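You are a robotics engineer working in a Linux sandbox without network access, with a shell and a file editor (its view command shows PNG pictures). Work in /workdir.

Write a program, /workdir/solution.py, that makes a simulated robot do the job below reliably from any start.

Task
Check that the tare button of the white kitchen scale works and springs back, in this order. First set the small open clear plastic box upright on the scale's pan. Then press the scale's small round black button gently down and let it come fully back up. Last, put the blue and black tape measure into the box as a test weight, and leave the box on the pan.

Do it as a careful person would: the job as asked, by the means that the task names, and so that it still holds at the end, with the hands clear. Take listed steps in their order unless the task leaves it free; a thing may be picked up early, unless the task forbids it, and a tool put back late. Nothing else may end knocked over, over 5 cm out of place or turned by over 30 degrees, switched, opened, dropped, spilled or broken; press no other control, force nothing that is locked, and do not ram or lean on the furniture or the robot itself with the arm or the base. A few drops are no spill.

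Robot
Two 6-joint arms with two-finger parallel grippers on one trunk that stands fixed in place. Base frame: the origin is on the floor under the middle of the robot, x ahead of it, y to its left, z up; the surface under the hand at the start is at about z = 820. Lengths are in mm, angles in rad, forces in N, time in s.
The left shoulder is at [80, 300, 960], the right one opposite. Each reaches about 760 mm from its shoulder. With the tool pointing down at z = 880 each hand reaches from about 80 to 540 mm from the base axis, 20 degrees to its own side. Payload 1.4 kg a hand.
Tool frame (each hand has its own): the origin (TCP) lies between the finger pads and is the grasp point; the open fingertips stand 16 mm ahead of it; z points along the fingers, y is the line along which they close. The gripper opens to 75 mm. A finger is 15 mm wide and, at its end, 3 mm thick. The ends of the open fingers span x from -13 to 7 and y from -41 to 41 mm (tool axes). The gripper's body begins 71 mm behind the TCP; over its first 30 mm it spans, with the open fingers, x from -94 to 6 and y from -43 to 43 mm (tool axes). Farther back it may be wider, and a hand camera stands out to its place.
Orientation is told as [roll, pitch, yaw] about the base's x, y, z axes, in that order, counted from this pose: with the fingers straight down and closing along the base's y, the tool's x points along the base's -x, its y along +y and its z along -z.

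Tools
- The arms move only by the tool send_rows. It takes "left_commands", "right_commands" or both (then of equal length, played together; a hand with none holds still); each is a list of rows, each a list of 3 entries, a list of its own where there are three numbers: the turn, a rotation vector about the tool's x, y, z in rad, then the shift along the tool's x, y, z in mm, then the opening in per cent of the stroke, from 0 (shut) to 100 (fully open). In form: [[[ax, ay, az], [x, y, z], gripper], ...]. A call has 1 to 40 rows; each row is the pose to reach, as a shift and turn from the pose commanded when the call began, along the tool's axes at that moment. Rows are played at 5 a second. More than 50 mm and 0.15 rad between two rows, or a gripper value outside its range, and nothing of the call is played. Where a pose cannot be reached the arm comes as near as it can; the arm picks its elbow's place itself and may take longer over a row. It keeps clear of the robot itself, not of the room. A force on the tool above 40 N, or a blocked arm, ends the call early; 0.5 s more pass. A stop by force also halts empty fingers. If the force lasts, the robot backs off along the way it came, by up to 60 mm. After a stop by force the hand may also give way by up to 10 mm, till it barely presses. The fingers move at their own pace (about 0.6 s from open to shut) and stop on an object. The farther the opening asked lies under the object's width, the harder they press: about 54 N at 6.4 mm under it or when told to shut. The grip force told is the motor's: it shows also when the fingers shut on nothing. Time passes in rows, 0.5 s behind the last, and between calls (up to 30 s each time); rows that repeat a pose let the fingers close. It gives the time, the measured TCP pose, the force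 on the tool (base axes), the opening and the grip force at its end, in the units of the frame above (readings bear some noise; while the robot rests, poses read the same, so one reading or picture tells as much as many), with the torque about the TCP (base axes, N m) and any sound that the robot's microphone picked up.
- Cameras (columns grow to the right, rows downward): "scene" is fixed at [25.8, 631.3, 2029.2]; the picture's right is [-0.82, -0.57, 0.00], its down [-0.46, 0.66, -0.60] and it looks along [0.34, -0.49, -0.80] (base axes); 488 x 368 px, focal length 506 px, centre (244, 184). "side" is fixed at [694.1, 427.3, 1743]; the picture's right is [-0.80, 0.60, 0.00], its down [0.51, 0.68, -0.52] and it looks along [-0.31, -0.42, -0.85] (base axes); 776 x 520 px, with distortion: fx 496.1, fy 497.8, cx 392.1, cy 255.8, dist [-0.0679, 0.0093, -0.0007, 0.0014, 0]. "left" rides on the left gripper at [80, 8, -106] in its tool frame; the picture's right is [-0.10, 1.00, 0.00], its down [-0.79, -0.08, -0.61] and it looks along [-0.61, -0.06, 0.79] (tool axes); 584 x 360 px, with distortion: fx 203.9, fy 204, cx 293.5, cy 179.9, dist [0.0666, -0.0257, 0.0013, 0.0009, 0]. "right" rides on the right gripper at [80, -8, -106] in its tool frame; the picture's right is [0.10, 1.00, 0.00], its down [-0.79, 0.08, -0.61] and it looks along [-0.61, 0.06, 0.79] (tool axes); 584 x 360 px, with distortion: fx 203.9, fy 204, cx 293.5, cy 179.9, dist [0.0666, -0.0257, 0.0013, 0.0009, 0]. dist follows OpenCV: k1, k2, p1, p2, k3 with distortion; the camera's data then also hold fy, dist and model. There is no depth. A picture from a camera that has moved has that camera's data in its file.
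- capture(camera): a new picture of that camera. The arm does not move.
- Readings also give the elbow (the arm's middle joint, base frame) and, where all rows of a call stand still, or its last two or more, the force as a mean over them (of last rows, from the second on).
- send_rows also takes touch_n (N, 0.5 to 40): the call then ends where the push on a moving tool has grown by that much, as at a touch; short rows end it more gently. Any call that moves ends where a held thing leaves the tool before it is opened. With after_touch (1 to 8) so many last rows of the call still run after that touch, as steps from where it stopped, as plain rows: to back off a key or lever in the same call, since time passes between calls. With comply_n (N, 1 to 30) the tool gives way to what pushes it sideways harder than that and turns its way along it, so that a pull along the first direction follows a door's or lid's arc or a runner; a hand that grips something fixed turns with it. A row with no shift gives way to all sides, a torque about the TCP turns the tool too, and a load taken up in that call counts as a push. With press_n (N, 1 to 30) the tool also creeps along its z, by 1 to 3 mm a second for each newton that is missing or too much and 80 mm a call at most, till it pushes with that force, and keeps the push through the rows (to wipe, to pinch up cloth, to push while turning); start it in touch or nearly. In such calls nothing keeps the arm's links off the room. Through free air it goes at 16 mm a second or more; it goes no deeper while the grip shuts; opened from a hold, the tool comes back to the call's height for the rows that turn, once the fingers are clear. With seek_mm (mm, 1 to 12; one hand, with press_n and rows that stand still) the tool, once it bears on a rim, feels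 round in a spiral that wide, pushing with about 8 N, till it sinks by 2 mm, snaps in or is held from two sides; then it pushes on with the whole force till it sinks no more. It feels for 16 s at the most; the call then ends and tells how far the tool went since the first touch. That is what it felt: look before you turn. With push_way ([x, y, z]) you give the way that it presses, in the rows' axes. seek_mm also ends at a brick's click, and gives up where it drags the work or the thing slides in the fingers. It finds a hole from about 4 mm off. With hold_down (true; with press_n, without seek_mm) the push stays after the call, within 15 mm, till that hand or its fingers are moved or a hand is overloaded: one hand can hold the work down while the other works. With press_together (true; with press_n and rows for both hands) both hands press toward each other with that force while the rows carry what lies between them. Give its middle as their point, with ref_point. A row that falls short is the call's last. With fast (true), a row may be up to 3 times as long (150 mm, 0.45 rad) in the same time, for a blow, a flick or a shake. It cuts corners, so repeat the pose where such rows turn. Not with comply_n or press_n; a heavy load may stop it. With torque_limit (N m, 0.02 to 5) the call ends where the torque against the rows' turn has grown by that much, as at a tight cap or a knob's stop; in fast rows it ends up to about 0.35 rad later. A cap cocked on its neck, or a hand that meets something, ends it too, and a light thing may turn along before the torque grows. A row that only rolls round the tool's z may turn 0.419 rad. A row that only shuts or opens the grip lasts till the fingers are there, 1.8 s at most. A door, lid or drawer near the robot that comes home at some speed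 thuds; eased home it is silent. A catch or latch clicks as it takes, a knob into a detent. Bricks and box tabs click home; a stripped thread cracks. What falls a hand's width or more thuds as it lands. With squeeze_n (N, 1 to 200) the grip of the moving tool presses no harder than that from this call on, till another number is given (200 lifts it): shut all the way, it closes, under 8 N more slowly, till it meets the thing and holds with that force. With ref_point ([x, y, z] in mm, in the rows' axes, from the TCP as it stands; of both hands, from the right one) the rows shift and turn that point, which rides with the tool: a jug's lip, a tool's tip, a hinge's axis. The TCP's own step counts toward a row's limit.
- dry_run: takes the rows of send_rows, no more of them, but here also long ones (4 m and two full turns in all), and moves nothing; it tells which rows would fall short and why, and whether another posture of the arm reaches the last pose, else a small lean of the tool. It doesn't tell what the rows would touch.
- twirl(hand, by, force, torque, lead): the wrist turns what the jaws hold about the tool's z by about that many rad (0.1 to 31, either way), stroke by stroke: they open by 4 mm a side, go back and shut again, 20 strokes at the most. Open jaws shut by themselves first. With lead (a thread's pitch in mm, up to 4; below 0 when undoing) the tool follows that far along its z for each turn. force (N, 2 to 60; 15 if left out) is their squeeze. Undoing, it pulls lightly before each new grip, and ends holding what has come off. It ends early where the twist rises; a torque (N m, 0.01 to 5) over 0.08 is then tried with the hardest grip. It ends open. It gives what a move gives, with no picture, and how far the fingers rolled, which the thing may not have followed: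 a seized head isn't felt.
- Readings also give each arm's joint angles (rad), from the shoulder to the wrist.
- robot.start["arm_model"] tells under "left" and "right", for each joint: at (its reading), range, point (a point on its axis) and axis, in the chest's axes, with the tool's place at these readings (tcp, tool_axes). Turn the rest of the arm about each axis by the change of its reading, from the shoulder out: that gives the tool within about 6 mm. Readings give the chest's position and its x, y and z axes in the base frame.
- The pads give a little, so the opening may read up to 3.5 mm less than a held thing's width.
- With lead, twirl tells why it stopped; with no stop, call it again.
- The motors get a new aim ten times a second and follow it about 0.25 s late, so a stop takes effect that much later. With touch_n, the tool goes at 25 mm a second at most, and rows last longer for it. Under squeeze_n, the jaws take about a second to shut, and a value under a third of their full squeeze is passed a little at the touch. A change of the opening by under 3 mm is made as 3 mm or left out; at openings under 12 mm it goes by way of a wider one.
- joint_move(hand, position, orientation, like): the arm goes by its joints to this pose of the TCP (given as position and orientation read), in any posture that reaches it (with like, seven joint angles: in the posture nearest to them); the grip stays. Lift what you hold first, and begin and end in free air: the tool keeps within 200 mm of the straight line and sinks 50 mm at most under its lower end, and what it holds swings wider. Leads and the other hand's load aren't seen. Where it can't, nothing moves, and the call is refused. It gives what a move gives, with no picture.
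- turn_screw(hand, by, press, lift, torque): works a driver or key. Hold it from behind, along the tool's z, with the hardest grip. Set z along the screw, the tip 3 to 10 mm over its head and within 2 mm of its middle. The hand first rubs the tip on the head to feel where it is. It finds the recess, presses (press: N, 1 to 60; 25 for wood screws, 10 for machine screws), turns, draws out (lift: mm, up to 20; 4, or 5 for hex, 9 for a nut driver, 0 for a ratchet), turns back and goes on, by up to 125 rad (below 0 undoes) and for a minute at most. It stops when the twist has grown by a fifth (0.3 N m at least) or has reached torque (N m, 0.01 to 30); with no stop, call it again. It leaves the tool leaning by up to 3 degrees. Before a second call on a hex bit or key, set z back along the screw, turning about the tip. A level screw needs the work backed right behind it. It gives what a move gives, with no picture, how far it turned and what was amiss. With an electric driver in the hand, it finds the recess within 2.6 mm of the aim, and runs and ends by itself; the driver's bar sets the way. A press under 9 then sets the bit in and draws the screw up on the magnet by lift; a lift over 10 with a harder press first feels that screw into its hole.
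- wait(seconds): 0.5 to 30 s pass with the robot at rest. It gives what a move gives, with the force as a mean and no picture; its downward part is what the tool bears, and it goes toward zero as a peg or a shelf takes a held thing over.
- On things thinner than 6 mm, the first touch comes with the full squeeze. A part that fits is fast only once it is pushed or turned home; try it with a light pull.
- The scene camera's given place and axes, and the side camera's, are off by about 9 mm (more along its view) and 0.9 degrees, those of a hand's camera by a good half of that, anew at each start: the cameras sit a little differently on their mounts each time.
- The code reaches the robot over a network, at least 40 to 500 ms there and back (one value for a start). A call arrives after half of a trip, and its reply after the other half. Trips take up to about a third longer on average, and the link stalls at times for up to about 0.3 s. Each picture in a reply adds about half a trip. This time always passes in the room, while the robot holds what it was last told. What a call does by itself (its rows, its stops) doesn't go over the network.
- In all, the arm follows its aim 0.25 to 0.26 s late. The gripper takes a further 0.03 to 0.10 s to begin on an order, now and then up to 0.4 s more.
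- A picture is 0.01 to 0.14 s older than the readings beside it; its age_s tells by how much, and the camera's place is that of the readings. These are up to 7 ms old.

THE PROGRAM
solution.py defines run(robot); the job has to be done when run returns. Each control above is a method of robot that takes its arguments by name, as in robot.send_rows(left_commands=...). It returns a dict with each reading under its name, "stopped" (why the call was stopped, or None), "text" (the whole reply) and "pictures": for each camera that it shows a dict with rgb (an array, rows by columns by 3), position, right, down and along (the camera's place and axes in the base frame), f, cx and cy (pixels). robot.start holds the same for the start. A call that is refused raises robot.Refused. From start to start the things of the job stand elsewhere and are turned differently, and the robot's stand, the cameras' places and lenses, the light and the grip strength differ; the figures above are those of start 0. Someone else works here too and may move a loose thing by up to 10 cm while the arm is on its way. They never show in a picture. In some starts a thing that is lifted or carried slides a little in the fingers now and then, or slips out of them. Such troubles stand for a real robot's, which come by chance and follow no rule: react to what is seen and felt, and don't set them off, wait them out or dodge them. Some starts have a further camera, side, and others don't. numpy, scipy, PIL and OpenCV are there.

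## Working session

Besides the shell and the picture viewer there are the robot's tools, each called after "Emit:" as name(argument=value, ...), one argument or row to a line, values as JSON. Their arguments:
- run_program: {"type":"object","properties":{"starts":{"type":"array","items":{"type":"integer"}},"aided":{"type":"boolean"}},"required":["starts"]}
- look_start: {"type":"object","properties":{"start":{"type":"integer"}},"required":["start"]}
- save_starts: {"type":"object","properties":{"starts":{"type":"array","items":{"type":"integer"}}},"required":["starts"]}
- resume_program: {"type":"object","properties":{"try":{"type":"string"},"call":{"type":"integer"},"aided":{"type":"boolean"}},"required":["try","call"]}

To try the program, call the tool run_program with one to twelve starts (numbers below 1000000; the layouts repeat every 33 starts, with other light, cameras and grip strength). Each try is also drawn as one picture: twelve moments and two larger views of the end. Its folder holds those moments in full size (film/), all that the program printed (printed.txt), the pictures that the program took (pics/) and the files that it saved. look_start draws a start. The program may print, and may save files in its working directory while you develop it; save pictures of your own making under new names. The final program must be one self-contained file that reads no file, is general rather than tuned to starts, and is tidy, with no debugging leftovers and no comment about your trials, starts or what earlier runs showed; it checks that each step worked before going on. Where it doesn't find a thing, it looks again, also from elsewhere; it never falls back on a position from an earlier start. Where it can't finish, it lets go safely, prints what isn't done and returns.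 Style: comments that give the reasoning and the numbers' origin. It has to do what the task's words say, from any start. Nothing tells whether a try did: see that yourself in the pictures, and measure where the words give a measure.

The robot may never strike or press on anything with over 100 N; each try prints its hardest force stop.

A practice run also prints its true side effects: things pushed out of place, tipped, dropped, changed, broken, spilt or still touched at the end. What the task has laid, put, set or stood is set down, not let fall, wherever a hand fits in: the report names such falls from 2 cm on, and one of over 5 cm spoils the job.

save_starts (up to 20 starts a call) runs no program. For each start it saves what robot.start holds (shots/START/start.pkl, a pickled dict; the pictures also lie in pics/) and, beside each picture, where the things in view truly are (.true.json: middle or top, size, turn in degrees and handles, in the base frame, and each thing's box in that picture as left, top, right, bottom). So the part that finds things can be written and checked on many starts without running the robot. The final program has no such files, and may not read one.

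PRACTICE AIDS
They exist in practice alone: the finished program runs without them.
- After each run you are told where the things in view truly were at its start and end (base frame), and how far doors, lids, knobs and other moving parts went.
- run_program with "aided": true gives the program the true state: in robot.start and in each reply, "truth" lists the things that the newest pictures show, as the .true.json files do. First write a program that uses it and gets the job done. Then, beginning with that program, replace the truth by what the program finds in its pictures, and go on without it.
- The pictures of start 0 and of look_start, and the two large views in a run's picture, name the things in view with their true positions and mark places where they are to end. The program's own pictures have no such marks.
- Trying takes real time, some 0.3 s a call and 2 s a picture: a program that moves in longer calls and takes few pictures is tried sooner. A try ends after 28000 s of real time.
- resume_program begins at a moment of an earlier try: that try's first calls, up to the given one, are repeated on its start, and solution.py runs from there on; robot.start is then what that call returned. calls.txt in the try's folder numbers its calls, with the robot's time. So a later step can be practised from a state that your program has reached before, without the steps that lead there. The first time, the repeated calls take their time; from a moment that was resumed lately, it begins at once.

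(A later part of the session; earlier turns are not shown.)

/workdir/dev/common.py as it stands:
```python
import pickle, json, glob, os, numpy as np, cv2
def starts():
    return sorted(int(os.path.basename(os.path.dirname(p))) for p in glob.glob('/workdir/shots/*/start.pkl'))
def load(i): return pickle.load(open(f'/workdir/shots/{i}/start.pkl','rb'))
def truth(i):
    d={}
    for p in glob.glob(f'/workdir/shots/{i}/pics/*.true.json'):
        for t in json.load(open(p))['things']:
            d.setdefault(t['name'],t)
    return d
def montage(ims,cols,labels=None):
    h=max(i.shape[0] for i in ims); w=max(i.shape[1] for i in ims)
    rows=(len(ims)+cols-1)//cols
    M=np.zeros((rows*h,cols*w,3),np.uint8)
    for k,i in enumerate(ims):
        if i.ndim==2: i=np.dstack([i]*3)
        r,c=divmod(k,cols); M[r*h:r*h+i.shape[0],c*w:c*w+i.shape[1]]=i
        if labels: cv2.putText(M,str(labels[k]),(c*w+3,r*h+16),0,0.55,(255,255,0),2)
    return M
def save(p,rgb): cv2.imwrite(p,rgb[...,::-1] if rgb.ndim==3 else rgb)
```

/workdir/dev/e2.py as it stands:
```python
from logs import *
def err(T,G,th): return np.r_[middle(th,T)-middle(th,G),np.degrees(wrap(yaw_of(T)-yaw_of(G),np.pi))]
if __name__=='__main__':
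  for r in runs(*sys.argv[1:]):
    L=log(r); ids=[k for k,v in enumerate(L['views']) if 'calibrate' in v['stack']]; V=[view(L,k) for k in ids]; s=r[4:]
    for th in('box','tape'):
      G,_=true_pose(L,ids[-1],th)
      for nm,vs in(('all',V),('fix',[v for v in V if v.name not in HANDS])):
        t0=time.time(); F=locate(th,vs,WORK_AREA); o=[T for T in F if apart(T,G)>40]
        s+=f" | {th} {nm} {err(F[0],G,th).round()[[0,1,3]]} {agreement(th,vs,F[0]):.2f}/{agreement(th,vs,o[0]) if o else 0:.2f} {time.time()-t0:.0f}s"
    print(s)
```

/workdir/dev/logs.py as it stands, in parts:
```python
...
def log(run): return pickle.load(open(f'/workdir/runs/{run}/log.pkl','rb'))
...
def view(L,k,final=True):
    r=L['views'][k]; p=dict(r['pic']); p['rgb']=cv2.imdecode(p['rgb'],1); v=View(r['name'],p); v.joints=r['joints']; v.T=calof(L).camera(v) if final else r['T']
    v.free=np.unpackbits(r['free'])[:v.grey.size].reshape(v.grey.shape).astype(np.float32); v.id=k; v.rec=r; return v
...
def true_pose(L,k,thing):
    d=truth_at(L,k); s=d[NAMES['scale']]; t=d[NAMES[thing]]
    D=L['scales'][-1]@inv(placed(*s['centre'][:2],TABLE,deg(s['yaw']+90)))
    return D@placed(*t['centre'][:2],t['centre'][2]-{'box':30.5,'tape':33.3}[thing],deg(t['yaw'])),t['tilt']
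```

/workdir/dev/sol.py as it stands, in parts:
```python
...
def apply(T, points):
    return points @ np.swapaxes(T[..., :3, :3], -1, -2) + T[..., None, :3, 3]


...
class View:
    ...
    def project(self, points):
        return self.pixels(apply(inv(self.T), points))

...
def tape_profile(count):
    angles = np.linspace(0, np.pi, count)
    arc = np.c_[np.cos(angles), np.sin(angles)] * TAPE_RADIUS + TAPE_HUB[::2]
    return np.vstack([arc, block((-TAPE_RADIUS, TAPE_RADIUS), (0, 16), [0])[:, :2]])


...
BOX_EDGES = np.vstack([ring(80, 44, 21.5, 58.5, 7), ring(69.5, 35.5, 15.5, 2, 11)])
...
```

```bash
cd /workdir/dev; cat parts/45_seeing.py parts/50_plans.py
```

```text
# ---------------------------------------------------------------- finding them
# The clear box is brighter than the top and darker than the scale, so only the
# direction of its faint edges is used: those of its rim and of its foot.

BOX_EDGES = np.vstack([ring(80, 44, 21.5, 58.5, 7), ring(69.5, 35.5, 15.5, 2, 11)])


def lined_up(view, at, normal):
    """From -1 to 1: whether the edges at these pixels lie square to the normals."""
    if "lines" not in view.cache:
        u, v = np.moveaxis(view.slope(1.0), -1, 0)
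        tensor = cv2.GaussianBlur(np.dstack([u * u - v * v, 2 * u * v, u * u + v * v]), (0, 0), 1.5)
        grain = 3 * np.percentile(tensor[..., 2][view.free > 0], 30) + 0.05
        view.cache["lines"] = tensor[..., :2] / (tensor[..., 2:] + grain) * view.free[..., None]
    lines, u, v = sample(view.cache["lines"], at), normal[..., 0], normal[..., 1]
    return lines[..., 0] * (u * u - v * v) + lines[..., 1] * 2 * u * v


def box_match(view, T):
    """How well the box at poses T matches the picture (up to 1), and what share of it is in view."""
    at, normal = view.edges(inv(view.T) @ T, BOX_EDGES)
    shown = sample(view.free, at).mean(-1)
    return lined_up(view, at, normal).mean(-1) / (shown + 0.02), shown


def tape_skin(grow, step=6.0):
    """Points on the tape measure's case, grown by some mm, and their normals times the area each stands for."""
    radius, half = TAPE_RADIUS + grow, TAPE_HALF + grow
    x, z = grid(*[np.linspace(-1, 1, 10) * radius * 0.9] * 2)
    inside = np.hypot(x, np.maximum(z, 0)) < radius
    rows = [np.c_[x, 0 * x + s * half, z, 0 * x, 0 * x + s * (radius / 5) ** 2, 0 * x][inside] for s in (-1, 1)]
    for corner, side in ((radius, 1), (0, -1)):  # round above the hub, square below it
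        points, normals = outline(radius, radius, corner, step)
        band = np.c_[points[:, 0], 0 * points[:, 0], points[:, 1], normals[:, 0], 0 * points[:, 0], normals[:, 1]]
        band = band[side * band[:, 2] > 0] * [1, 1, 1, *[step * half / 2] * 3]
        rows += [band + [0, y * half, 0, 0, 0, 0] for y in (-0.75, -0.25, 0.25, 0.75)]
    return np.vstack(rows) + [*TAPE_HUB, 0, 0, 0]


TAPE_SKIN, TAPE_HALO = tape_skin(0), tape_skin(6)
TAPE_STANCES = np.concatenate([  # standing, or lying on a face
    turn(2, deg(np.arange(0, 180, 22.5))),
    resting("tape", turn(2, deg(np.arange(0, 360, 45))) @ turn(0, np.pi / 2) @ shift(*-TAPE_HUB), 0)])
TAPE_DISC = np.hypot(*(TAPE_SKIN[:, :3] - TAPE_HUB)[:, ::2].T) < 26


def tape_colours(view):
    """For each pixel: dark in red (as both the black and the blue are), blue, and in view."""
    if "colours" not in view.cache:
        rgb = cv2.GaussianBlur(view.rgb.astype(np.float32), (0, 0), 0.8)
        # The top around the scale gives the picture's brightness and colour cast.
        at = view.project(block(np.arange(460, 760, 10), np.arange(-450, 450, 10), [TABLE]))
        top = sample(rgb, at)[sample(view.free, at) > 0.99]
        red, _, blue = np.moveaxis(rgb / (np.median(top if len(top) > 20 else rgb.reshape(-1, 3), axis=0) + 1), -1, 0)
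        tint = np.clip(((blue - red) / (blue + red + 0.15) - 0.08) / 0.15, 0, 1)
        dark = np.maximum(np.clip((0.85 - red) / 0.25, 0, 1), tint)
        view.cache["colours"] = np.dstack([dark, tint, np.ones_like(dark)]) * view.free[..., None]
    return view.cache["colours"]


def tape_match(view, T):
    """As box_match. The case must be dark against what is round it, and its discs bluer than the rest."""
    to_camera, sums = inv(view.T) @ T, []
    for skin in (TAPE_HALO, TAPE_SKIN):
        points = apply(to_camera, skin[:, :3])
        facing = -(points * (skin[:, 3:] @ np.swapaxes(to_camera[..., :3, :3], -1, -2))).sum(-1)
        area = facing.clip(0) / np.linalg.norm(points, axis=-1) ** 3
        seen = sample(tape_colours(view), view.pixels(points)) * area[..., None]
        sums.append(seen.sum(-2))
    halo, case, disc = sums[0] - sums[1], sums[1], seen[..., TAPE_DISC, :].sum(-2)
    whole = area.sum(-1) + 1e-9

    def mean(part, channel, doubt):
        return part[..., channel] / (part[..., 2].clip(0) + doubt * whole)

    match = (mean(case, 0, 0.02) - np.clip(mean(halo, 0, 0.02), 0, 1)
             + 0.5 * mean(disc, 1, 0.05) - mean(case - disc, 1, 0.02))
    return match, case[..., 2] / whole


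MATCH = {"box": box_match, "tape": tape_match}
CHANCE = 0.25  # the match that clutter reaches now and then


def agreement(thing, views, T):
    """The mean match over the views; drawn toward chance where little of the thing is in view."""
    match, shown = np.moveaxis(np.array([MATCH[thing](view, T) for view in views]), 1, 0)
    return CHANCE + ((match - CHANCE) * shown).sum(0) / (shown.sum(0) + 0.4)


def box_guesses(views, area, base):
    def respond(view, at, normal):
        return lined_up(view, at, normal) - 0.4 * sample(view.free, at)

    return sweep(views, BOX_EDGES, respond, area, 4, deg(np.arange(0, 180, 5)), base)


def tape_guesses(views, area, base):
    """The best stances at those places that are dark, with some blue, and light all round."""
    x, y = grid(np.arange(area[0], area[1], 8.0), np.arange(area[2], area[3], 8.0))
    circle = ring(1, 1, 1, 0, 0.75)[:, :3]
    rank = shown = 0
    for view in views:
        hubs = apply(inv(view.T), np.c_[x, y, np.full(len(x), base + 26)])
        core, round_it = (sample(tape_colours(view), view.pixels(hubs[:, None] + radius * circle)) for radius in (15, 55))
        rank = rank + (core[..., 0].mean(1) + 0.3 * core[..., 1].max(1) - 0.8 * core[..., 1].mean(1) ** 2
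                       - round_it[..., 0].sum(1) / (round_it[..., 2].sum(1) + 0.1)) * core[..., 2].mean(1)
        shown = shown + core[..., 2].mean(1)
    rank = rank / (shown + 0.5)
    found = []
    for _ in range(8):
        k = rank.argmax()
        near = np.hypot(x - x[k], y - y[k])
        poses = (shift(x[near < 13], y[near < 13], base)[:, None] @ TAPE_STANCES).reshape(-1, 4, 4)
        value = agreement("tape", views, poses)
        found.append((value.max(), poses[value.argmax()]))
        rank[near < 30] = -np.inf
    return [T for _, T in sorted(found, key=lambda f: -f[0])]


GUESSES = {"box": box_guesses, "tape": tape_guesses}


def refine(thing, views, T, spread, pivot=None):
    """The best pose near T. spread is that of the six numbers of the pivot, by default level at the thing's middle."""
    pivot = shift(*middle(thing, T)) if pivot is None else pivot
    rest = inv(pivot) @ T
    return climb(lambda P: agreement(thing, views, P @ rest), pivot, spread)[0] @ rest


def locate(thing, views, area, bases=(TABLE,)):
    """Poses of a thing that rests at one of these heights, the best match first."""
    found = [refine(thing, views, T, [5, 5, 0, 0, 0, 0.12]) for base in bases for T in GUESSES[thing](views, area, base)[:3]]
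    return sorted(found, key=lambda T: -agreement(thing, views, T))


def around(T, reach):
    return T[0, 3] - reach, T[0, 3] + reach, T[1, 3] - reach, T[1, 3] + reach


# ---------------------------------------------------------------- plans
# Pointing straight down a hand reaches some 450 mm from its shoulder, and each
# 10 degrees of tilt add 45 mm. So grips and placings are chosen by search, by a
# cost in which 1 stands for "noticeably worse".

CLUTTER = 150.0                          # what stands about on the top is lower than this
OPEN = {"box": 50.0, "tape": STROKE}     # opening on the way to a grip
LET_GO = {"box": 26.0, "tape": 41.0}     # just enough to come free, also between the box's walls
HOVER = 65.0                             # this far above a grip the fingertips clear the thing by 30 mm
CARRY_GAP = 22.0                         # the arm may sag by a centimetre
RISE = {"box": HOVER, "tape": BOX_HEIGHT + CARRY_GAP}
TILTS = deg(np.arange(-10, 66, 5))

Plan = collections.namedtuple("Plan", "cost hand tool held goal")  # held: the tool's pose in the thing's frame
NO_PLAN = Plan(np.inf, None, None, None, None)


def reach_cost(hand, tools, rise):
    """Cost of standing at tool poses and of going straight up from them."""
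    room = np.minimum(*(joint_room(inverse(hand, shift(0, 0, z) @ tools)) for z in (-5, rise)))
    return tight_cost(room, 0.05, 0.35)


def tight_cost(room, least, ample):
    return np.where(room > least, 2 * (np.maximum(ample - room, 0) / (ample - least)) ** 2, np.inf)


def overhang_cost(points, edge):
    """Cost of low parts of the hand that reach out past x = edge, where other things may stand."""
    return (np.minimum(points[..., 0] - edge, TABLE + CLUTTER - points[..., 2]).max(-1).clip(0) / 25) ** 2


def cheapest(cost, count):
    """Indices of the lowest finite costs."""
    return np.unravel_index(np.argsort(cost, axis=None)[:min(np.isfinite(cost).sum(), count)], cost.shape)


def others(things, thing):
    return {name: T for name, T in things.items() if name != thing}


def hover(tool):
    """Above a grip and drawn back, so that the hand's camera has the place in full view."""
    return shift(*(HOVER * UP - 75 * tool[:3, 2] * [1, 1, 0])) @ tool


def box_grips():
    """Pinches of a wall, square to its slope, 16 mm under the rim: as aimed, as held, and their cost."""
    wall, along, flip, tilt = grid(np.arange(4), np.linspace(-1, 1, 5), [0, np.pi], TILTS)
    axis = 1 - wall % 2
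    z = BOX_HEIGHT - 16
    out = np.array(box_wall(z))[axis]
    slope = np.arctan2((BOX_TOP - BOX_FOOT)[axis], BOX_HEIGHT)
    # A tilted finger lies across the wall from 16 mm ahead of the TCP to where it passes the rim.
    straight = (BOX_TOP - BOX_TOP[2])[1 - axis] - 10 - 14 * np.abs(np.tan(tilt))
    x = along * straight.clip(0) + np.cos(flip) * 4 * np.tan(tilt)
    grips = turn(2, wall * np.pi / 2) @ shift(x, out, z) @ turn(0, -slope) @ turn(2, flip) @ pointing(tilt)
    return grips, grips, 0.3 * (1 - axis) + 0.3 * along ** 2 + ((tilt - deg(25)) / deg(35)) ** 2


def tape_grips():
    """Grips of both faces, above the middle of weight. Fingers that come in askew right the case between them."""
    flip, tilt, side = grid([0, np.pi], TILTS, deg(np.arange(-30, 31, 10)))
    at = shift(*TAPE_HUB) @ turn(2, flip)
    held = at @ shift(0, 0, 30 - 16 * np.cos(tilt)) @ pointing(tilt)  # the tips at the height of the hub or above
    return at @ turn(0, side) @ inv(at) @ held, held, (side / deg(14)) ** 2 + ((tilt - deg(20)) / deg(40)) ** 2


GRIPS = {"box": box_grips(), "tape": tape_grips()}


def box_goals(things):
    """The box on the pan, turned any way, and off its middle only where the arm needs it.

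    The cost includes that of then bringing the tape measure into it.
    """
    pan = things["scale"] @ shift(*PAN)
    yaws = deg(np.arange(0, 180, 10))
    x, y, flip, k = grid([0, -10], [-10, 0, 10], [0, np.pi], np.arange(len(yaws)))
    cost = (x ** 2 + y ** 2) / 10 ** 2
    if "tape" in things:
        cost += np.array([min(plan_move("tape", {**things, "box": pan @ turn(2, a)}).cost, 40) for a in yaws])[k]
    return pan @ placed(x, y, 0, flip + yaws[k]), cost


def tape_goals(things):
    """The tape measure in the box, about in line with it. Set on a corner it rocks onto its foot."""
    x, flip, skew, pitch = grid([-30, -15, 0, 15, 30], [0, np.pi], deg([-12, -6, 0, 6, 12]), deg([-16, -8, 0, 8, 16]))
    goals = things["box"] @ resting("tape", placed(x, 0, 0, flip + skew) @ turn(1, pitch), BOX_FLOOR)
    room = gap("box", things["box"], apply(goals, POINTS["tape"])).min(-1)
    return goals, (x / 25) ** 2 + (skew / deg(12)) ** 2 + (pitch / deg(7)) ** 2 + tight_cost(room, 1, 10)


GOALS = {"box": box_goals, "tape": tape_goals}


def plan_move(thing, things, hands=HANDS):
    """The cheapest way to take a thing and bring it to its place."""
    aimed, held, cost = GRIPS[thing]
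    at, goals = things[thing], GOALS[thing](things)
    tools = at @ aimed
    points = apply(tools, hand_points(OPEN[thing]))
    cost = (cost + tight_cost(clearance(points, others(things, thing)), 8, 25)
            + tight_cost(gap(thing, at, points).min(-1), 3, 8)
            + overhang_cost(points, apply(at, POINTS[thing])[:, 0].max()))
    return min((plan_placing(thing, things, hand, tools, held, cost + reach_cost(hand, tools, HOVER), goals)
                for hand in hands), key=lambda plan: plan.cost)


def plan_placing(thing, things, hand, tools, held, cost, goals):
    """The cheapest pair of one of these grips and one of the goals."""
    usable, = cheapest(cost, 80)
    goals, goal_cost = (part[np.isfinite(goals[1])] for part in goals)
    puts = goals @ held[usable, None]
    spin = wrap(yaw_of(goals) - yaw_of(tools @ inv(held))[usable, None])
    cost = cost[usable, None] + goal_cost + (spin / deg(120)) ** 2 + reach_cost(hand, puts, RISE[thing])
    i, j = cheapest(cost, 400)
    room = clearance(apply(puts[i, j], hand_points(LET_GO[thing])), others(things, thing))
    cost = cost[i, j] + tight_cost(room, 0, 7 if thing == "tape" else 20)
    for k in cheapest(cost, 20)[0]:
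        plan = Plan(cost[k], hand, tools[usable[i[k]]], held[usable[i[k]]], goals[j[k]])
        joints = inverse(hand, carry_way(thing, things, plan))
        if joint_room(joints).min() > 0 and np.abs(np.diff(joints, axis=0)).max() < 1:
            return plan
    return NO_PLAN


def carry_way(thing, things, plan):
    """Tool poses that carry a thing to above its goal, no higher than is needed.

    Other things stand behind the scale, so it is first drawn in to the goal's
    distance, and turned only then.
    """
    start = plan.tool @ inv(plan.held)
    a, b = start[:3, 3], plan.goal[:3, 3]
    corner = np.array([min(a[0], b[0]), a[1], a[2]])
    way = [pose(start[:3, :3], p) for p in np.linspace(a, corner, int((a[0] - corner[0]) / 20) + 1)]
    spin = six(inv(start) @ plan.goal) * [0, 0, 0, 1, 1, 1]
    steps = int(max(np.linalg.norm(b - corner) / 20, np.linalg.norm(spin) / 0.07)) + 1
    way += [pose((start @ nudge(spin * s))[:3, :3], corner + (b - corner) * s) for s in np.linspace(0, 1, steps + 1)[1:]]
    way = within_reach(plan.hand, np.array(way) @ plan.held) @ inv(plan.held)
    points = apply(way, POINTS[thing]) * [1, 1, 0]
    floor = np.full(len(way), TABLE + 10.0)  # something flat may lie on the way
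    for name, T in others(things, thing).items():
        near = gap(name, T, points + UP * (middle(name, T)[2] - 5)).min(-1) < 30
        floor[near] = np.maximum(floor[near], apply(T, POINTS[name])[:, 2].max())
    # It rises in good time, by 20 mm a step, and stays up.
    index = np.arange(len(way))
    floor = (floor - 20 * (index - index[:, None]).clip(0)).max(1)
    return resting(thing, way, floor + CARRY_GAP) @ plan.held


def within_reach(hand, tools):
    """Tilts each tool outward about its TCP, as far as the elbow needs it."""
    out = tools[:, :3, 3] - shoulder(hand)
    at = placed(*tools[:, :3, 3].T, np.arctan2(out[:, 1], out[:, 0]))
    tilted = at @ turn(1, -deg(np.arange(30)))[:, None] @ inv(at) @ tools
    bent = inverse(hand, tilted)[..., 2] > FOREARM_BEND + 0.25
    return tilted[bent.argmax(0), np.arange(len(tools))]
```

```bash
cd /workdir/dev; cat parts/60_rig.py parts/70_job.py; cat log.py aided.py logs.py
```

```text
# ---------------------------------------------------------------- moving and looking
# All poses and postures outside this class are true ones, in the calibrated frame.

PARKED = np.array([-0.9, 0.0, 1.63, 1.28, np.pi / 2, 0.0])  # high and swung out, clear of the top
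BRISK, STEADY, SLOW = 30.0, 18.0, 6.0                        # mm a row
MAX_ROWS = 40


class Rig:
    def __init__(self, robot):
        self.robot, self.now = robot, robot.start
        self.first = {name: View(name, picture) for name, picture in robot.start["pictures"].items()}
        self.fixed = [name for name in self.first if name not in HANDS]
        self.cal = Calibration({name: inv(read_pose(self.now, name)) @ view.given if name in HANDS else view.given
                                for name, view in self.first.items()})
        self.opening = dict.fromkeys(HANDS, STROKE)  # as ordered

    def joints(self, hand):
        return inverse(hand, read_pose(self.now, hand))

    def posture(self, hand):
        return self.joints(hand) + self.cal.offsets(hand)

    def tool(self, hand):
        return forward(hand, self.posture(hand))

    def width(self, hand):
        return self.now[hand + "_gripper_width"]

    def send(self, hand, steps, **options):
        """Plays rows of six numbers, shift first. Any early stop is a setback."""
        rows = [[step[3:].tolist(), step[:3].tolist(), 100 * self.opening[hand] / STROKE] for step in steps]
        self.now = self.robot.send_rows(**{hand + "_commands": rows}, **options)
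        if self.now["stopped"]:
            raise Setback(f"the {hand} arm stopped: {self.now['stopped']}")

    def follow(self, hand, postures, pace):
        """Goes through postures at an even pace, easing in and out.

        Rows count from the pose commanded, and are reckoned from the pose read.
        So the lag that the soft joints have now is made up for, and a move that
        turns back on the last one ends short of its goal, not beyond it.
        """
        corners = np.vstack([self.posture(hand), postures]) - self.cal.offsets(hand)
        path = np.vstack([np.linspace(a, b, 10, endpoint=False) for a, b in zip(corners, corners[1:])] + [corners[-1:]])
        tools = forward(hand, path)
        steps = six(inv(tools[:-1]) @ tools[1:])
        # A turn of 1 rad counts as 270 mm, which keeps a brisk row under 0.15 rad.
        length = np.r_[0, np.maximum(np.linalg.norm(steps[:, :3], axis=1), 270 * np.linalg.norm(steps[:, 3:], axis=1)).cumsum()]
        gains = np.r_[0.3, 0.6, np.ones(max(int(length[-1] / pace), 0)), 0.6, 0.3]
        marks = np.r_[gains.cumsum() / gains.sum(), 1] * length[-1]
        aims = forward(hand, np.transpose([np.interp(marks, length, joint) for joint in path.T]))
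        for part in np.array_split(aims, -(-len(aims) // MAX_ROWS)):
            self.send(hand, six(inv(read_pose(self.now, hand)) @ part))

    def straight(self, hand, goal, pace):
        here = self.tool(hand)
        self.follow(hand, inverse(hand, between(here, goal, np.linspace(0, 1, int(apart(here, goal) / 15) + 2)[1:])), pace)

    def settle(self, hand, goal, tolerance=2.0):
        """Makes up for the joints' friction."""
        for _ in range(3):
            if apart(self.tool(hand), goal) > tolerance:
                self.straight(hand, goal, SLOW)

    def travel(self, hand, goal, opening=STROKE):
        """Takes the empty hand to a posture, lifted at the shoulder over all that stands on the top."""
        way = np.linspace(self.posture(hand), goal, 16)
        lifted = way - np.arange(0, 0.6, 0.02)[:, None, None] * np.eye(6)[1]
        high = apply(forward(hand, lifted), hand_points(STROKE))[..., 2].min(-1) > TABLE + CLUTTER - 5
        self.opening[hand] = opening
        self.follow(hand, np.vstack([lifted[high.argmax(0), np.arange(len(way))], goal]), BRISK)

    def park(self, hand):
        if np.abs(self.joints(hand) - PARKED).max() > 0.1:
            self.travel(hand, PARKED + self.cal.offsets(hand))

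    def grip(self, hand, opening, **options):
        self.opening[hand] = opening
        self.send(hand, np.zeros((5, 6)), **options)

    def look(self, name):
        view = View(name, self.robot.capture(camera=name)["pictures"][name])
        view.joints = self.joints(name) if name in HANDS else None
        view.T = self.cal.camera(view)
        parts = [arm_parts(hand, self.posture(hand), self.width(hand))[:3 if hand == name else None] for hand in HANDS]
        view.hide(parts[0] + parts[1], 5)
        return view

    def viewpoint(self, hand, points, before, variety):
        """A posture from which the hand's camera sees the points large and whole.

        variety is the worth of being unlike the postures before.
        """
        to = points.mean(0) - shoulder(hand)
        swing, short, z, tilt, side, roll = grid(deg([-24, -12, 0, 12, 24]), np.arange(60, 300, 45), [165, 195, 235],
                                                 deg(np.arange(0, 45, 10)), deg([-22, 0, 22]), deg(np.arange(-90, 91, 30)))
        out = np.maximum(np.hypot(to[0], to[1]) - short, 260)
        tools = (placed(*shoulder(hand)[:2], TABLE, np.arctan2(to[1], to[0]) + swing) @ shift(out, 0, z)
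                 @ pointing(tilt, side) @ turn(2, roll))
        postures = inverse(hand, tools)
        usable = (joint_room(postures) > 0.12) & (apply(tools, hand_points(STROKE)[::3])[..., 2].min(-1) > TABLE + CLUTTER - 5)
        postures, cameras = postures[usable], tools[usable] @ self.cal.mount(hand)
        lens = self.first[hand]
        lens.hide(arm_parts(hand, inverse(hand, read_pose(self.robot.start, hand)), STROKE)[:3], 5)
        room = cv2.distanceTransform(lens.free.astype(np.uint8), cv2.DIST_L2, 3)
        seen = sample(np.minimum(room, 30) / 30, lens.pixels(apply(inv(cameras), points)))
        ray = cameras[:, :3, 3] - points.mean(0)
        distance = np.linalg.norm(ray, axis=1)
        score = 4 * seen.mean(1) + seen.min(1) + 1.5 * ray[:, 2] / distance - distance / 250
        if before:
            unlike = np.linalg.norm((postures[:, None] - before) * [2, 1, 1, 1, 2, 0.8], axis=-1).min(1)
            score += variety * np.minimum(unlike, 1.5)
        return postures[score.argmax()]


# ---------------------------------------------------------------- the job

SQUEEZE = {"box": 25, "tape": 35}
FINGERTIP = np.array([5.0, 0.0, 15.5])  # the corner of the shut fingers that is lowest when they are tilted


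class Job:
    def __init__(self, robot):
        self.rig = Rig(robot)
        self.things = {}
        self.seen = []

    def use(self, hand):
        for other in HANDS:
            if other != hand:
                self.rig.park(other)

    def look_at(self, hand, points, before=(), variety=0.7):
        self.use(hand)
        self.rig.travel(hand, self.rig.viewpoint(hand, points, [view.joints for view in before], variety))
        return self.rig.look(hand)

    def calibrate(self):
        rig, cal = self.rig, self.rig.cal
        for hand in HANDS:
            rig.straight(hand, shift(0, 0, 70) @ rig.tool(hand), BRISK)
        for hand in HANDS:
            rig.park(hand)
        for name in rig.fixed:
            view = rig.look(name)
            self.seen.append(view)
            fit = search_scale(view)
            if fit:
                cal.add(view, fit)
        for hand in HANDS:
            views = []
            while len(cal.views(hand)) < 7 and len(views) < 12:
                views.append(self.look_at(hand, apply(cal.scales[-1], POINTS["scale"]), views, 1.5))
                fit = match_scale(views[-1], cal.scales[-1], deg(4 if cal.views(hand) else 9))
                if fit:
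                    cal.add(views[-1], fit)
            self.seen += views
        self.things["scale"] = cal.scales[-1]

    def find(self, thing):
        raise NotImplementedError

    def take(self, thing):
        rig = self.rig
        for _ in range(4):
            plan = plan_move(thing, self.things)
            if plan is NO_PLAN:
                raise GiveUp(f"no hand can bring the {thing} to its place")
            hand, before = plan.hand, self.things[thing]
            self.use(hand)
            rig.travel(hand, inverse(hand, hover(plan.tool)), OPEN[thing])
            self.things[thing] = self.refine(thing, rig.look(hand), before)
            if apart(before, self.things[thing]) < 10:
                break
        tool = self.things[thing] @ inv(before) @ plan.tool
        rig.straight(hand, shift(0, 0, 48) @ tool, STEADY)
        self.refine(thing, rig.look(hand), self.things[thing])
        rig.straight(hand, tool, SLOW)
        rig.settle(hand, tool)
        self.refine(thing, rig.look(hand), self.things[thing])
        rig.grip(hand, 0, squeeze_n=SQUEEZE[thing])
        return plan._replace(tool=rig.tool(hand))

    def move(self, thing):
        rig = self.rig
        plan = self.take(thing)
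        hand = plan.hand
        rig.straight(hand, shift(0, 0, 35) @ rig.tool(hand), SLOW * 1.5)
        self.refine(thing, rig.look(hand), rig.tool(hand) @ inv(plan.held))
        rig.follow(hand, inverse(hand, carry_way(thing, self.things, plan)), STEADY)
        self.refine(thing, rig.look(hand), rig.tool(hand) @ inv(plan.held))
        put = plan.goal @ plan.held
        rig.straight(hand, shift(0, 0, 12) @ put, SLOW * 1.5)
        rig.straight(hand, shift(0, 0, -2) @ put, SLOW / 2)
        self.refine(thing, rig.look(hand), rig.tool(hand) @ inv(plan.held))
        rig.grip(hand, LET_GO[thing])
        rig.straight(hand, shift(0, 0, HOVER + 10) @ rig.tool(hand), SLOW * 1.5)
        self.things[thing] = plan.goal
        self.refine(thing, rig.look(hand), plan.goal)
        self.find(thing)

    def plan_press(self):
        button = apply(self.things["scale"], BUTTON[None])[0]
        options = []
        for hand in HANDS:
            to = button - shoulder(hand)
            swing, tilt = grid(deg(np.arange(-45, 46, 15)), TILTS)
            tools = placed(*button, np.arctan2(to[1], to[0]) + swing) @ pointing(tilt) @ shift(*-FINGERTIP)
            points = apply(tools, hand_points(0))
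            cost = (reach_cost(hand, tools, HOVER) + ((tilt - deg(20)) / deg(25)) ** 2 + (swing / deg(45)) ** 2
                    + tight_cost(clearance(points, others(self.things, "scale")), 8, 20))
            options.append((cost.min(), hand, tools[cost.argmin()]))
        return min(options, key=lambda option: option[0])[1:]

    def press(self):
        rig = self.rig
        hand, tool = self.plan_press()
        self.use(hand)
        rig.travel(hand, inverse(hand, hover(tool)), 0)
        rig.look(hand)
        rig.straight(hand, shift(0, 0, 25) @ tool, STEADY)
        rig.straight(hand, shift(0, 0, 9) @ tool, SLOW / 2)
        rig.settle(hand, shift(0, 0, 9) @ tool, 1.5)
        rig.look(hand)
        free = enough = None
        for _ in range(25):
            down = np.r_[rig.tool(hand)[:3, :3].T @ (-2.0 * UP), 0, 0, 0]
            rig.send(hand, [down / 2, down, down, down, down])
            force = rig.now[hand + "_mean force"][2]
            free = force if free is None else free
            rig.look(hand)
            if enough is None and "click" in rig.now.get("heard", ""):
                enough = 1.6 * (force - free) + 2.5
            if force - free > (enough or 14):
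                break
        rig.straight(hand, shift(0, 0, 25) @ tool, SLOW)
        rig.straight(hand, hover(tool), STEADY)
        rig.look(hand)


def run(robot):
    job = Job(robot)
    job.calibrate()
    job.find("tape")
    job.find("box")
    job.move("box")
    job.press()
    job.find("tape")
    job.move("tape")
    for hand in HANDS:
        job.rig.park(hand)


# ======== DEV: logging
import pickle as _pickle, sys as _sys, time as _time, traceback as _tb
np.set_printoptions(precision=1, suppress=True, linewidth=200)
LOG = {"views": [], "notes": [], "moves": []}
TRUTH = {}
NAMES = {"box": "small lidded box", "tape": "tape measure", "scale": "kitchen scale", "button": "kitchen scale tare button"}
def note(*a):
    LOG["notes"].append(" ".join(str(x) for x in a))
def _stack():
    f, out = _sys._getframe(2), []
    while f and len(out) < 6:
        out.append(f.f_code.co_name); f = f.f_back
    return out
class _Proxy:
    def __init__(s, robot): s._r = robot; s.start = robot.start; s.Refused = robot.Refused; s.cap = None; s.n = 0; s._see(robot.start)
    def _see(s, r):
        for t in r.get("truth") or []: TRUTH[t["name"]] = t
    def __getattr__(s, k):
        def call(**kw):
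            r = getattr(s._r, k)(**kw); s._see(r); s.n += 1
            if k == "capture": s.cap = r
            else: LOG["moves"].append((s.n, k, kw, {a: b for a, b in r.items() if a not in ("pictures", "truth")}, _stack()))
            return r
        return call
_look = Rig.look
def _look2(self, name):
    v = _look(self, name); r = self.robot.cap
    v.id = len(LOG["views"])
    LOG["views"].append(dict(name=name, pic={k: (cv2.imencode(".png", x)[1] if k == "rgb" else x) for k, x in r["pictures"][name].items()}, call=self.robot.n,
        now={a: b for a, b in self.now.items() if a not in ("pictures", "truth")}, truth=r.get("truth"), T=v.T, free=np.packbits(v.free > .5), joints=v.joints, stack=_stack(),
        scale=self.cal.scales[-1] if self.cal.scales else None, tools={h: self.tool(h) for h in HANDS}, opening=dict(self.opening)))
    return v
Rig.look = _look2
JOB = []
_init = Job.__init__
def _init2(self, robot): _init(self, robot); JOB.append(self)
Job.__init__ = _init2
_run = run
def run(robot):
    t0 = _time.process_time()
    try: _run(_Proxy(robot))
    except Exception: print(_tb.format_exc()[-900:])
    cal = JOB[0].rig.cal
    LOG.update(error=cal.error, nominal=cal.nominal, scales=cal.scales, things=JOB[0].things, cpu=_time.process_time() - t0, start={a: b for a, b in robot.start.items() if a != "pictures"})
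    _pickle.dump(LOG, open("log.pkl", "wb")); open("notes.txt", "w").write("\n".join(LOG["notes"]))


# ======== DEV: truth in place of perception
def true_pose(job, thing):
    s = TRUTH[NAMES["scale"]]; t = TRUTH[NAMES[thing]]
    D = job.rig.cal.scales[-1] @ inv(placed(*s["centre"][:2], TABLE, deg(s["yaw"] + 90)))
    return D @ placed(*t["centre"][:2], t["foot_top_z"][0], deg(t["yaw"])), t["tilt"]
def _find(self, thing):
    T, _ = true_pose(self, thing); hand = "left" if T[1, 3] > 0 else "right"; views = []
    for _ in range(2): views.append(self.look_at(hand, apply(true_pose(self, thing)[0], POINTS[thing]), views))
    self.things[thing], tilt = true_pose(self, thing)
    note("find", thing, self.things[thing][:3, 3], np.degrees(yaw_of(self.things[thing])).round(), "tilt", tilt, "rel scale", (inv(self.things["scale"]) @ self.things[thing])[:3, 3])
def _refine(self, thing, view, guess):
    T, tilt = true_pose(self, thing); rig = self.rig; h = view.name
    if abs(wrap(yaw_of(T) - yaw_of(guess))) > np.pi / 2: T = T @ turn(2, np.pi)
    c = (inv(self.things["scale"] if 0 else np.eye(4)) @ T)[:3, 3] + [0, 0, 0]; c[2] = TRUTH[NAMES[thing]]["centre"][2]
    note("refine", view.id, _sys._getframe(1).f_code.co_name, thing, "true-guess", c - middle(thing, guess), np.degrees(wrap(yaw_of(T) - yaw_of(guess))).round(1), "tilt", tilt, np.degrees(lean_of(guess)).round(), "foot", T[2, 3], "width", rig.width(h), rig.now[h + "_grip_force"], "F", rig.now[h + "_force"])
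    return T
Job.find, Job.refine = _find, _refine
_look3 = Rig.look
def _look4(self, name):
    v = _look3(self, name)
    if _sys._getframe(1).f_code.co_name == "press":
        tip = apply(inv(self.cal.scales[-1]) @ self.tool(name), FINGERTIP[None])[0] - BUTTON
        note("press", v.id, name, "tip", tip, "now", TRUTH[NAMES["button"]]["now"], "F", self.now[name + "_force"], self.now.get(name + "_mean force"), [x for x in self.now if "sound" in x or "heard" in x])
    return v
Rig.look = _look4
from common import *; from sol import *
import time,sys,glob,json,os
np.set_printoptions(precision=1,suppress=True,linewidth=200)
NAMES = {"box": "small lidded box", "tape": "tape measure", "scale": "kitchen scale", "button": "kitchen scale tare button"}
def log(run): return pickle.load(open(f'/workdir/runs/{run}/log.pkl','rb'))
def runs(*pats): return sorted((os.path.basename(os.path.dirname(p)) for pat in pats for p in glob.glob(f'/workdir/runs/{pat}/log.pkl')),key=lambda r:(r[:3],int(r.split('start')[1].split('_')[0])))
def calof(L):
    c=Calibration(L['nominal']); c.error=L['error']; c.scales=L['scales']; return c
def view(L,k,final=True):
    r=L['views'][k]; p=dict(r['pic']); p['rgb']=cv2.imdecode(p['rgb'],1); v=View(r['name'],p); v.joints=r['joints']; v.T=calof(L).camera(v) if final else r['T']
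    v.free=np.unpackbits(r['free'])[:v.grey.size].reshape(v.grey.shape).astype(np.float32); v.id=k; v.rec=r; return v
def truth_at(L,k):
    d={}
    for r in [L['start']]+L['views'][:k+1]:
        for t in r.get('truth') or []: d[t['name']]=t
    return d
def true_pose(L,k,thing):
    d=truth_at(L,k); s=d[NAMES['scale']]; t=d[NAMES[thing]]
    D=L['scales'][-1]@inv(placed(*s['centre'][:2],TABLE,deg(s['yaw']+90)))
    return D@placed(*t['centre'][:2],t['centre'][2]-{'box':30.5,'tape':33.3}[thing],deg(t['yaw'])),t['tilt']
```

```bash
cd /workdir/dev; cat e3.py; cat common.py; ls /workdir/runs | tail -30; cat /workdir/runs/006_start9/notes.txt
```

```text
from e2 import *
import collections
R=collections.defaultdict(list); rng=np.random.default_rng(1)
for r in runs(*sys.argv[1:]):
    L=log(r); N=[n.split() for n in L['notes']]
    ref=[(int(n[1]),n[2],n[3]) for n in N if n[0]=='refine']
    finds=[k for k,v in enumerate(L['views']) if '_find' in v['stack']]; finds=list(zip(finds[::2],finds[1::2])); names=[n[1] for n in N if n[0]=='find']
    for (a,b),th in zip(finds,names):
        G,_=true_pose(L,b,th); vs=[view(L,a),view(L,b)]; on=G[2,3]>TABLE+10
        F=locate(th,vs,around(G,130),(TABLE,TABLE+(18 if th=='box' else 22))); o=[T for T in F if apart(T,G)>30 and np.linalg.norm(middle(th,T)-middle(th,G))>30]
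        R[th+' find'+'P'*int(on)].append((r,*err(F[0],G,th),agreement(th,vs,F[0]),agreement(th,vs,o[0]) if o else 0))
    for th in('box','tape'):
        tk=[k for k,f,t in ref if f=='take' and t==th][-3:]
        if len(tk)<3: continue
        for nm,k in zip(('hover','48','grasp'),tk):
            G,_=true_pose(L,k,th); vs=[view(L,k)]
            if nm=='hover': F=locate(th,vs,around(G,120)); o=[T for T in F if np.linalg.norm(middle(th,T)-middle(th,G))>30]; T=F[0]
            else: T=refine(th,vs,G@placed(*rng.normal(size=2)*3,0,.03),[4,4,0,0,0,.06]); o=[refine(th,vs,G@placed(25,25,0,0),[4,4,0,0,0,.06])]
            R[th+' '+nm].append((r,*err(T,G,th),agreement(th,vs,T),agreement(th,vs,o[0]) if o else 0))
        mv=[k for k,f,t in ref if f=='move' and t==th]; tool=L['views'][tk[-1]]['tools'][L['views'][tk[-1]]['name']]; held=inv(tool)@true_pose(L,tk[-1],th)[0]
        for nm,k in zip(('lift','carried'),mv):
            G,tilt=true_pose(L,k,th); vs=[view(L,k)]; P=L['views'][k]['tools'][vs[0].name]
            if abs(wrap(yaw_of(G)-yaw_of(P@held)))>1.5: G=G@turn(2,np.pi)
            T=refine(th,vs,P@held,[8,1.5,8,.04,.1,.03],P); gone=refine(th,vs,P@shift(0,30,25)@held,[3,1.5,3,.02,.05,.02],P)
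            e=err(T,G,th); e[3]=np.degrees(lean_of(T))-tilt; R[th+' '+nm].append((r,*e,agreement(th,vs,T),agreement(th,vs,gone)))
    k=mv[1]; G,_=true_pose(L,k,'box'); v=view(L,k); rec=L['views'][k]; h=v.name; P=rec['tools'][h]
    v.free*=1-v.cover([apply(true_pose(L,k,'tape')[0],POINTS['tape'])],8)
    F=locate('box',[v],around(G,100),(TABLE+18,)); o=[T for T in F if apart(T,G)>30]; R['box under tape'].append((r,*err(F[0],G,'box'),agreement('box',[v],F[0]),agreement('box',[v],o[0]) if o else 0))
np.set_printoptions(precision=2)
for g,rows in R.items():
    A=np.array([x[1:] for x in rows],float); bad=[x[0][9:] for x in rows if np.abs(x[1:4]).max()>7]
    print(f"{g:15s} n{len(A)} med|e|",np.median(abs(A[:,:4]),0).round(1),'max',abs(A[:,:4]).max(0).round(1),f'score {A[:,4].min():.2f}/{np.median(A[:,4]):.2f} false {np.median(A[:,5]):.2f}/{A[:,5].max():.2f}',bad)
import pickle, json, glob, os, numpy as np, cv2
def starts():
    return sorted(int(os.path.basename(os.path.dirname(p))) for p in glob.glob('/workdir/shots/*/start.pkl'))
def load(i): return pickle.load(open(f'/workdir/shots/{i}/start.pkl','rb'))
def truth(i):
    d={}
    for p in glob.glob(f'/workdir/shots/{i}/pics/*.true.json'):
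        for t in json.load(open(p))['things']:
            d.setdefault(t['name'],t)
    return d
def montage(ims,cols,labels=None):
    h=max(i.shape[0] for i in ims); w=max(i.shape[1] for i in ims)
    rows=(len(ims)+cols-1)//cols
    M=np.zeros((rows*h,cols*w,3),np.uint8)
    for k,i in enumerate(ims):
        if i.ndim==2: i=np.dstack([i]*3)
        r,c=divmod(k,cols); M[r*h:r*h+i.shape[0],c*w:c*w+i.shape[1]]=i
        if labels: cv2.putText(M,str(labels[k]),(c*w+3,r*h+16),0,0.55,(255,255,0),2)
    return M
def save(p,rgb): cv2.imwrite(p,rgb[...,::-1] if rgb.ndim==3 else rgb)
003_start0
004_start0
004_start1
004_start2
004_start5
005_start0
005_start1
005_start2
006_start10
006_start11
006_start12
006_start13
006_start14
006_start3
006_start4
006_start5
006_start6
006_start7
006_start8
006_start9
find tape [476.1 344.9 820. ] -107.0 tilt 1 rel scale [-113.  270.    0.]
find box [ 602.2 -234.6  820. ] 155.0 tilt 0 rel scale [   6. -311.    0.]
refine 20 take box true-guess [ 0.   0.  -0.5] 0.0 tilt 0 0.0 foot 820.0 width 49.9 0.0 F [1.0, 0.1, 1.5]
refine 21 take box true-guess [ 0.   0.  -0.5] 0.0 tilt 0 0.0 foot 820.0 width 49.9 0.1 F [-3.5, 0.1, 1.0]
refine 22 take box true-guess [ 0.   0.  -0.5] 0.0 tilt 0 0.0 foot 820.0 width 49.9 0.1 F [-0.2, 0.9, 2.0]
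refine 23 move box true-guess [2.1 0.7 3.1] -0.3 tilt 2 3.0 foot 832.0 width 6.1 44.2 F [-3.6, -0.2, -3.0]
refine 24 move box true-guess [ 1.  -2.  -0.1] -1.3 tilt 2 2.0 foot 872.0 width 6.1 44.7 F [-12.1, -8.8, -3.5]
refine 25 move box true-guess [ 1.5 -3.2 -0.4] -1.1 tilt 1 0.0 foot 838.0 width 6.1 44.8 F [0.4, -1.0, 1.3]
refine 26 move box true-guess [ 2.  -1.  -0.5] -1.0 tilt 0 0.0 foot 838.0 width 26.1 0.2 F [1.1, -0.5, -2.7]
find box [612.4  75.6 838. ] -170.0 tilt 0 rel scale [20. -1. 18.]
press 29 right tip [-38.4 -21.4  73.7] now -0.0 F [0.4, -0.9, 1.4] None []
press 30 right tip [-1.1 -1.9  5. ] now -0.0 F [-2.5, -1.5, -1.7] None []
press 31 right tip [-0.7 -2.   5.2] now -0.0 F [-2.8, -1.5, -0.4] [-1.78, -1.02, -0.36] []
press 32 right tip [-0.7 -2.1  5.2] now -0.0 F [-1.8, 0.0, -0.2] [-1.58, -1.15, 0.24] []
press 33 right tip [-0.2 -1.7  5.5] now -0.0 F [-0.6, 0.7, 0.7] [0.15, 0.4, 1.28] []
press 34 right tip [ 0.3 -1.5  4.8] now -0.0 F [0.6, -0.5, 1.0] [-0.21, 0.13, 1.54] []
press 35 right tip [ 0.4 -1.2  4.4] now -0.0 F [0.0, 0.4, 1.8] [0.41, 0.11, 1.65] []
press 36 right tip [ 0.8 -1.7  2.8] now -0.0 F [-0.2, -0.1, 1.9] [0.21, 0.04, 1.85] []
press 37 right tip [ 0.3 -1.2  0.4] now 0.1 F [-0.8, -1.2, 1.8] [-2.87, -1.86, 1.57] []
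press 38 right tip [ 0.4 -1.3  0.3] now 0.2 F [-2.8, 0.2, 1.8] [-2.11, -1.45, 2.06] []
press 39 right tip [ 1.2 -0.9  0.4] now -0.0 F [-1.2, 0.1, 2.1] [0.06, 0.6, 2.85] []
press 40 right tip [ 1.1 -0.6 -0.3] now 0.6 F [0.1, 0.5, 3.2] [-0.36, 0.35, 3.11] []
press 41 right tip [ 1.4 -0.4 -0.6] now 0.8 F [-1.1, 0.0, 4.3] [-0.73, -0.35, 3.48] ['heard']
press 42 right tip [ 1.8 -0.  -1.2] now 1.5 F [0.3, 0.3, 4.3] [-0.27, 0.23, 4.34] []
press 43 right tip [ 2.1  0.7 -1.9] now 2.0 F [1.4, -0.4, 5.2] [1.42, 0.93, 4.72] []
press 44 right tip [ 2.7  0.8 -2. ] now 2.0 F [0.8, 0.6, 5.3] [0.97, 1.22, 5.38] []
press 45 right tip [ 3.6  1.4 -1.8] now 2.0 F [1.1, 1.6, 5.6] [1.12, 1.0, 5.94] []
press 46 right tip [ 4.3  1.5 -1.9] now 2.0 F [-0.2, 0.7, 7.0] [-0.15, 0.11, 6.99] []
press 47 right tip [ 5.1  2.3 -1.9] now 2.0 F [0.0, 0.3, 6.1] [-0.55, 0.0, 6.75] []
press 48 right tip [ 5.8  2.8 -2. ] now 2.0 F [-0.1, 1.0, 7.5] [0.85, 1.31, 6.87] []
press 49 right tip [ 6.2  3.2 -2. ] now 2.0 F [-0.7, 0.9, 7.5] [-0.27, 0.2, 7.21] []
press 50 right tip [ 7.2  3.6 -2.2] now 2.0 F [-1.5, 0.3, 7.9] [-0.06, 0.62, 7.61] []
press 51 right tip [ 7.6  4.  -2.3] now 2.0 F [-0.2, 0.9, 8.4] [-1.42, -0.7, 7.82] []
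press 52 right tip [ 8.4  4.2 -2.5] now 2.0 F [-1.6, 0.6, 8.8] [-1.22, -0.1, 8.19] []
press 53 right tip [ 8.9  4.6 -2.5] now 2.0 F [-1.8, -1.8, 8.8] [-2.72, -1.33, 8.52] []
press 54 right tip [-38.3 -28.1  52.8] now -0.0 F [3.6, 2.5, 0.5] None []
find tape [476.1 344.9 820. ] -107.0 tilt 1 rel scale [-113.  270.    0.]
refine 57 take tape true-guess [0. 0. 0.] 0.0 tilt 1 0.0 foot 820.0 width 75.0 0.0 F [-1.3, 0.7, -0.1]
refine 58 take tape true-guess [0. 0. 0.] 0.0 tilt 1 0.0 foot 820.0 width 75.0 0.0 F [-1.2, -0.5, -0.4]
refine 59 take tape true-guess [0. 0. 0.] 0.0 tilt 1 0.0 foot 820.0 width 75.0 0.1 F [-1.6, 1.0, -0.7]
refine 60 move tape true-guess [ 2.5 -0.1  2.6] -0.0 tilt 8 7.0 foot 837.0 width 31.9 29.5 F [0.4, -0.1, -5.1]
refine 61 move tape true-guess [ 2.1  1.1 -4.9] -0.5 tilt 3 1.0 foot 923.0 width 31.8 30.1 F [-6.7, 4.1, -4.6]
refine 62 move tape true-guess [ 1.8  0.4 -4.5] 0.2 tilt 2 1.0 foot 842.0 width 31.8 29.6 F [0.8, -0.7, 0.8]
refine 63 move tape true-guess [ 7.  -2.9  0. ] -1.0 tilt 1 0.0 foot 842.0 width 40.8 0.1 F [-0.9, 1.5, -3.0]
find tape [619.4  72.7 842. ] -171.0 tilt 1 rel scale [27. -4. 22.]
```

```bash
cd /workdir/dev; cat e2.py; cat > v1.py <<'E'
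from logs import *
def overlay(v,th,T,col,im,s=1):
    P=BOX_EDGES[:,:3] if th=='box' else np.array([(x,y,z) for x,z in tape_profile(25) for y in(-15,15)])
    for p in v.project(apply(T,P)): cv2.circle(im,tuple(int(round(a*s)) for a in p),1,col,-1)
if __name__=='__main__':
    th=sys.argv[1]; ims=[];lab=[]
    for r in sys.argv[2:]:
        L=log(r); N=[n.split() for n in L['notes']]
        ref=[(int(n[1]),n[2],n[3]) for n in N if n[0]=='refine']
        ks=[k for k,f,t in ref if f=='take' and t==th][-3:]+[k for k,f,t in ref if f=='move' and t==th]
        for k in [ks[i] for i in (0,1,2,3,4,5)]:
            v=view(L,k); im=v.rgb.copy(); im[v.free<.5]=(im[v.free<.5]*.7+np.array([60,0,0])).astype(np.uint8)
            overlay(v,th,true_pose(L,k,th)[0],(255,255,0),im); ims.append(im); lab.append(f'{r[4:]} {k}')
    save('m0.png',montage(ims,3,lab))
E
python v1.py tape 006_start9 006_start5
```

```text
from logs import *
def err(T,G,th): return np.r_[middle(th,T)-middle(th,G),np.degrees(wrap(yaw_of(T)-yaw_of(G),np.pi))]
if __name__=='__main__':
  for r in runs(*sys.argv[1:]):
    L=log(r); ids=[k for k,v in enumerate(L['views']) if 'calibrate' in v['stack']]; V=[view(L,k) for k in ids]; s=r[4:]
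    for th in('box','tape'):
      G,_=true_pose(L,ids[-1],th)
      for nm,vs in(('all',V),('fix',[v for v in V if v.name not in HANDS])):
        t0=time.time(); F=locate(th,vs,WORK_AREA); o=[T for T in F if apart(T,G)>40]
        s+=f" | {th} {nm} {err(F[0],G,th).round()[[0,1,3]]} {agreement(th,vs,F[0]):.2f}/{agreement(th,vs,o[0]) if o else 0:.2f} {time.time()-t0:.0f}s"
    print(s)
```

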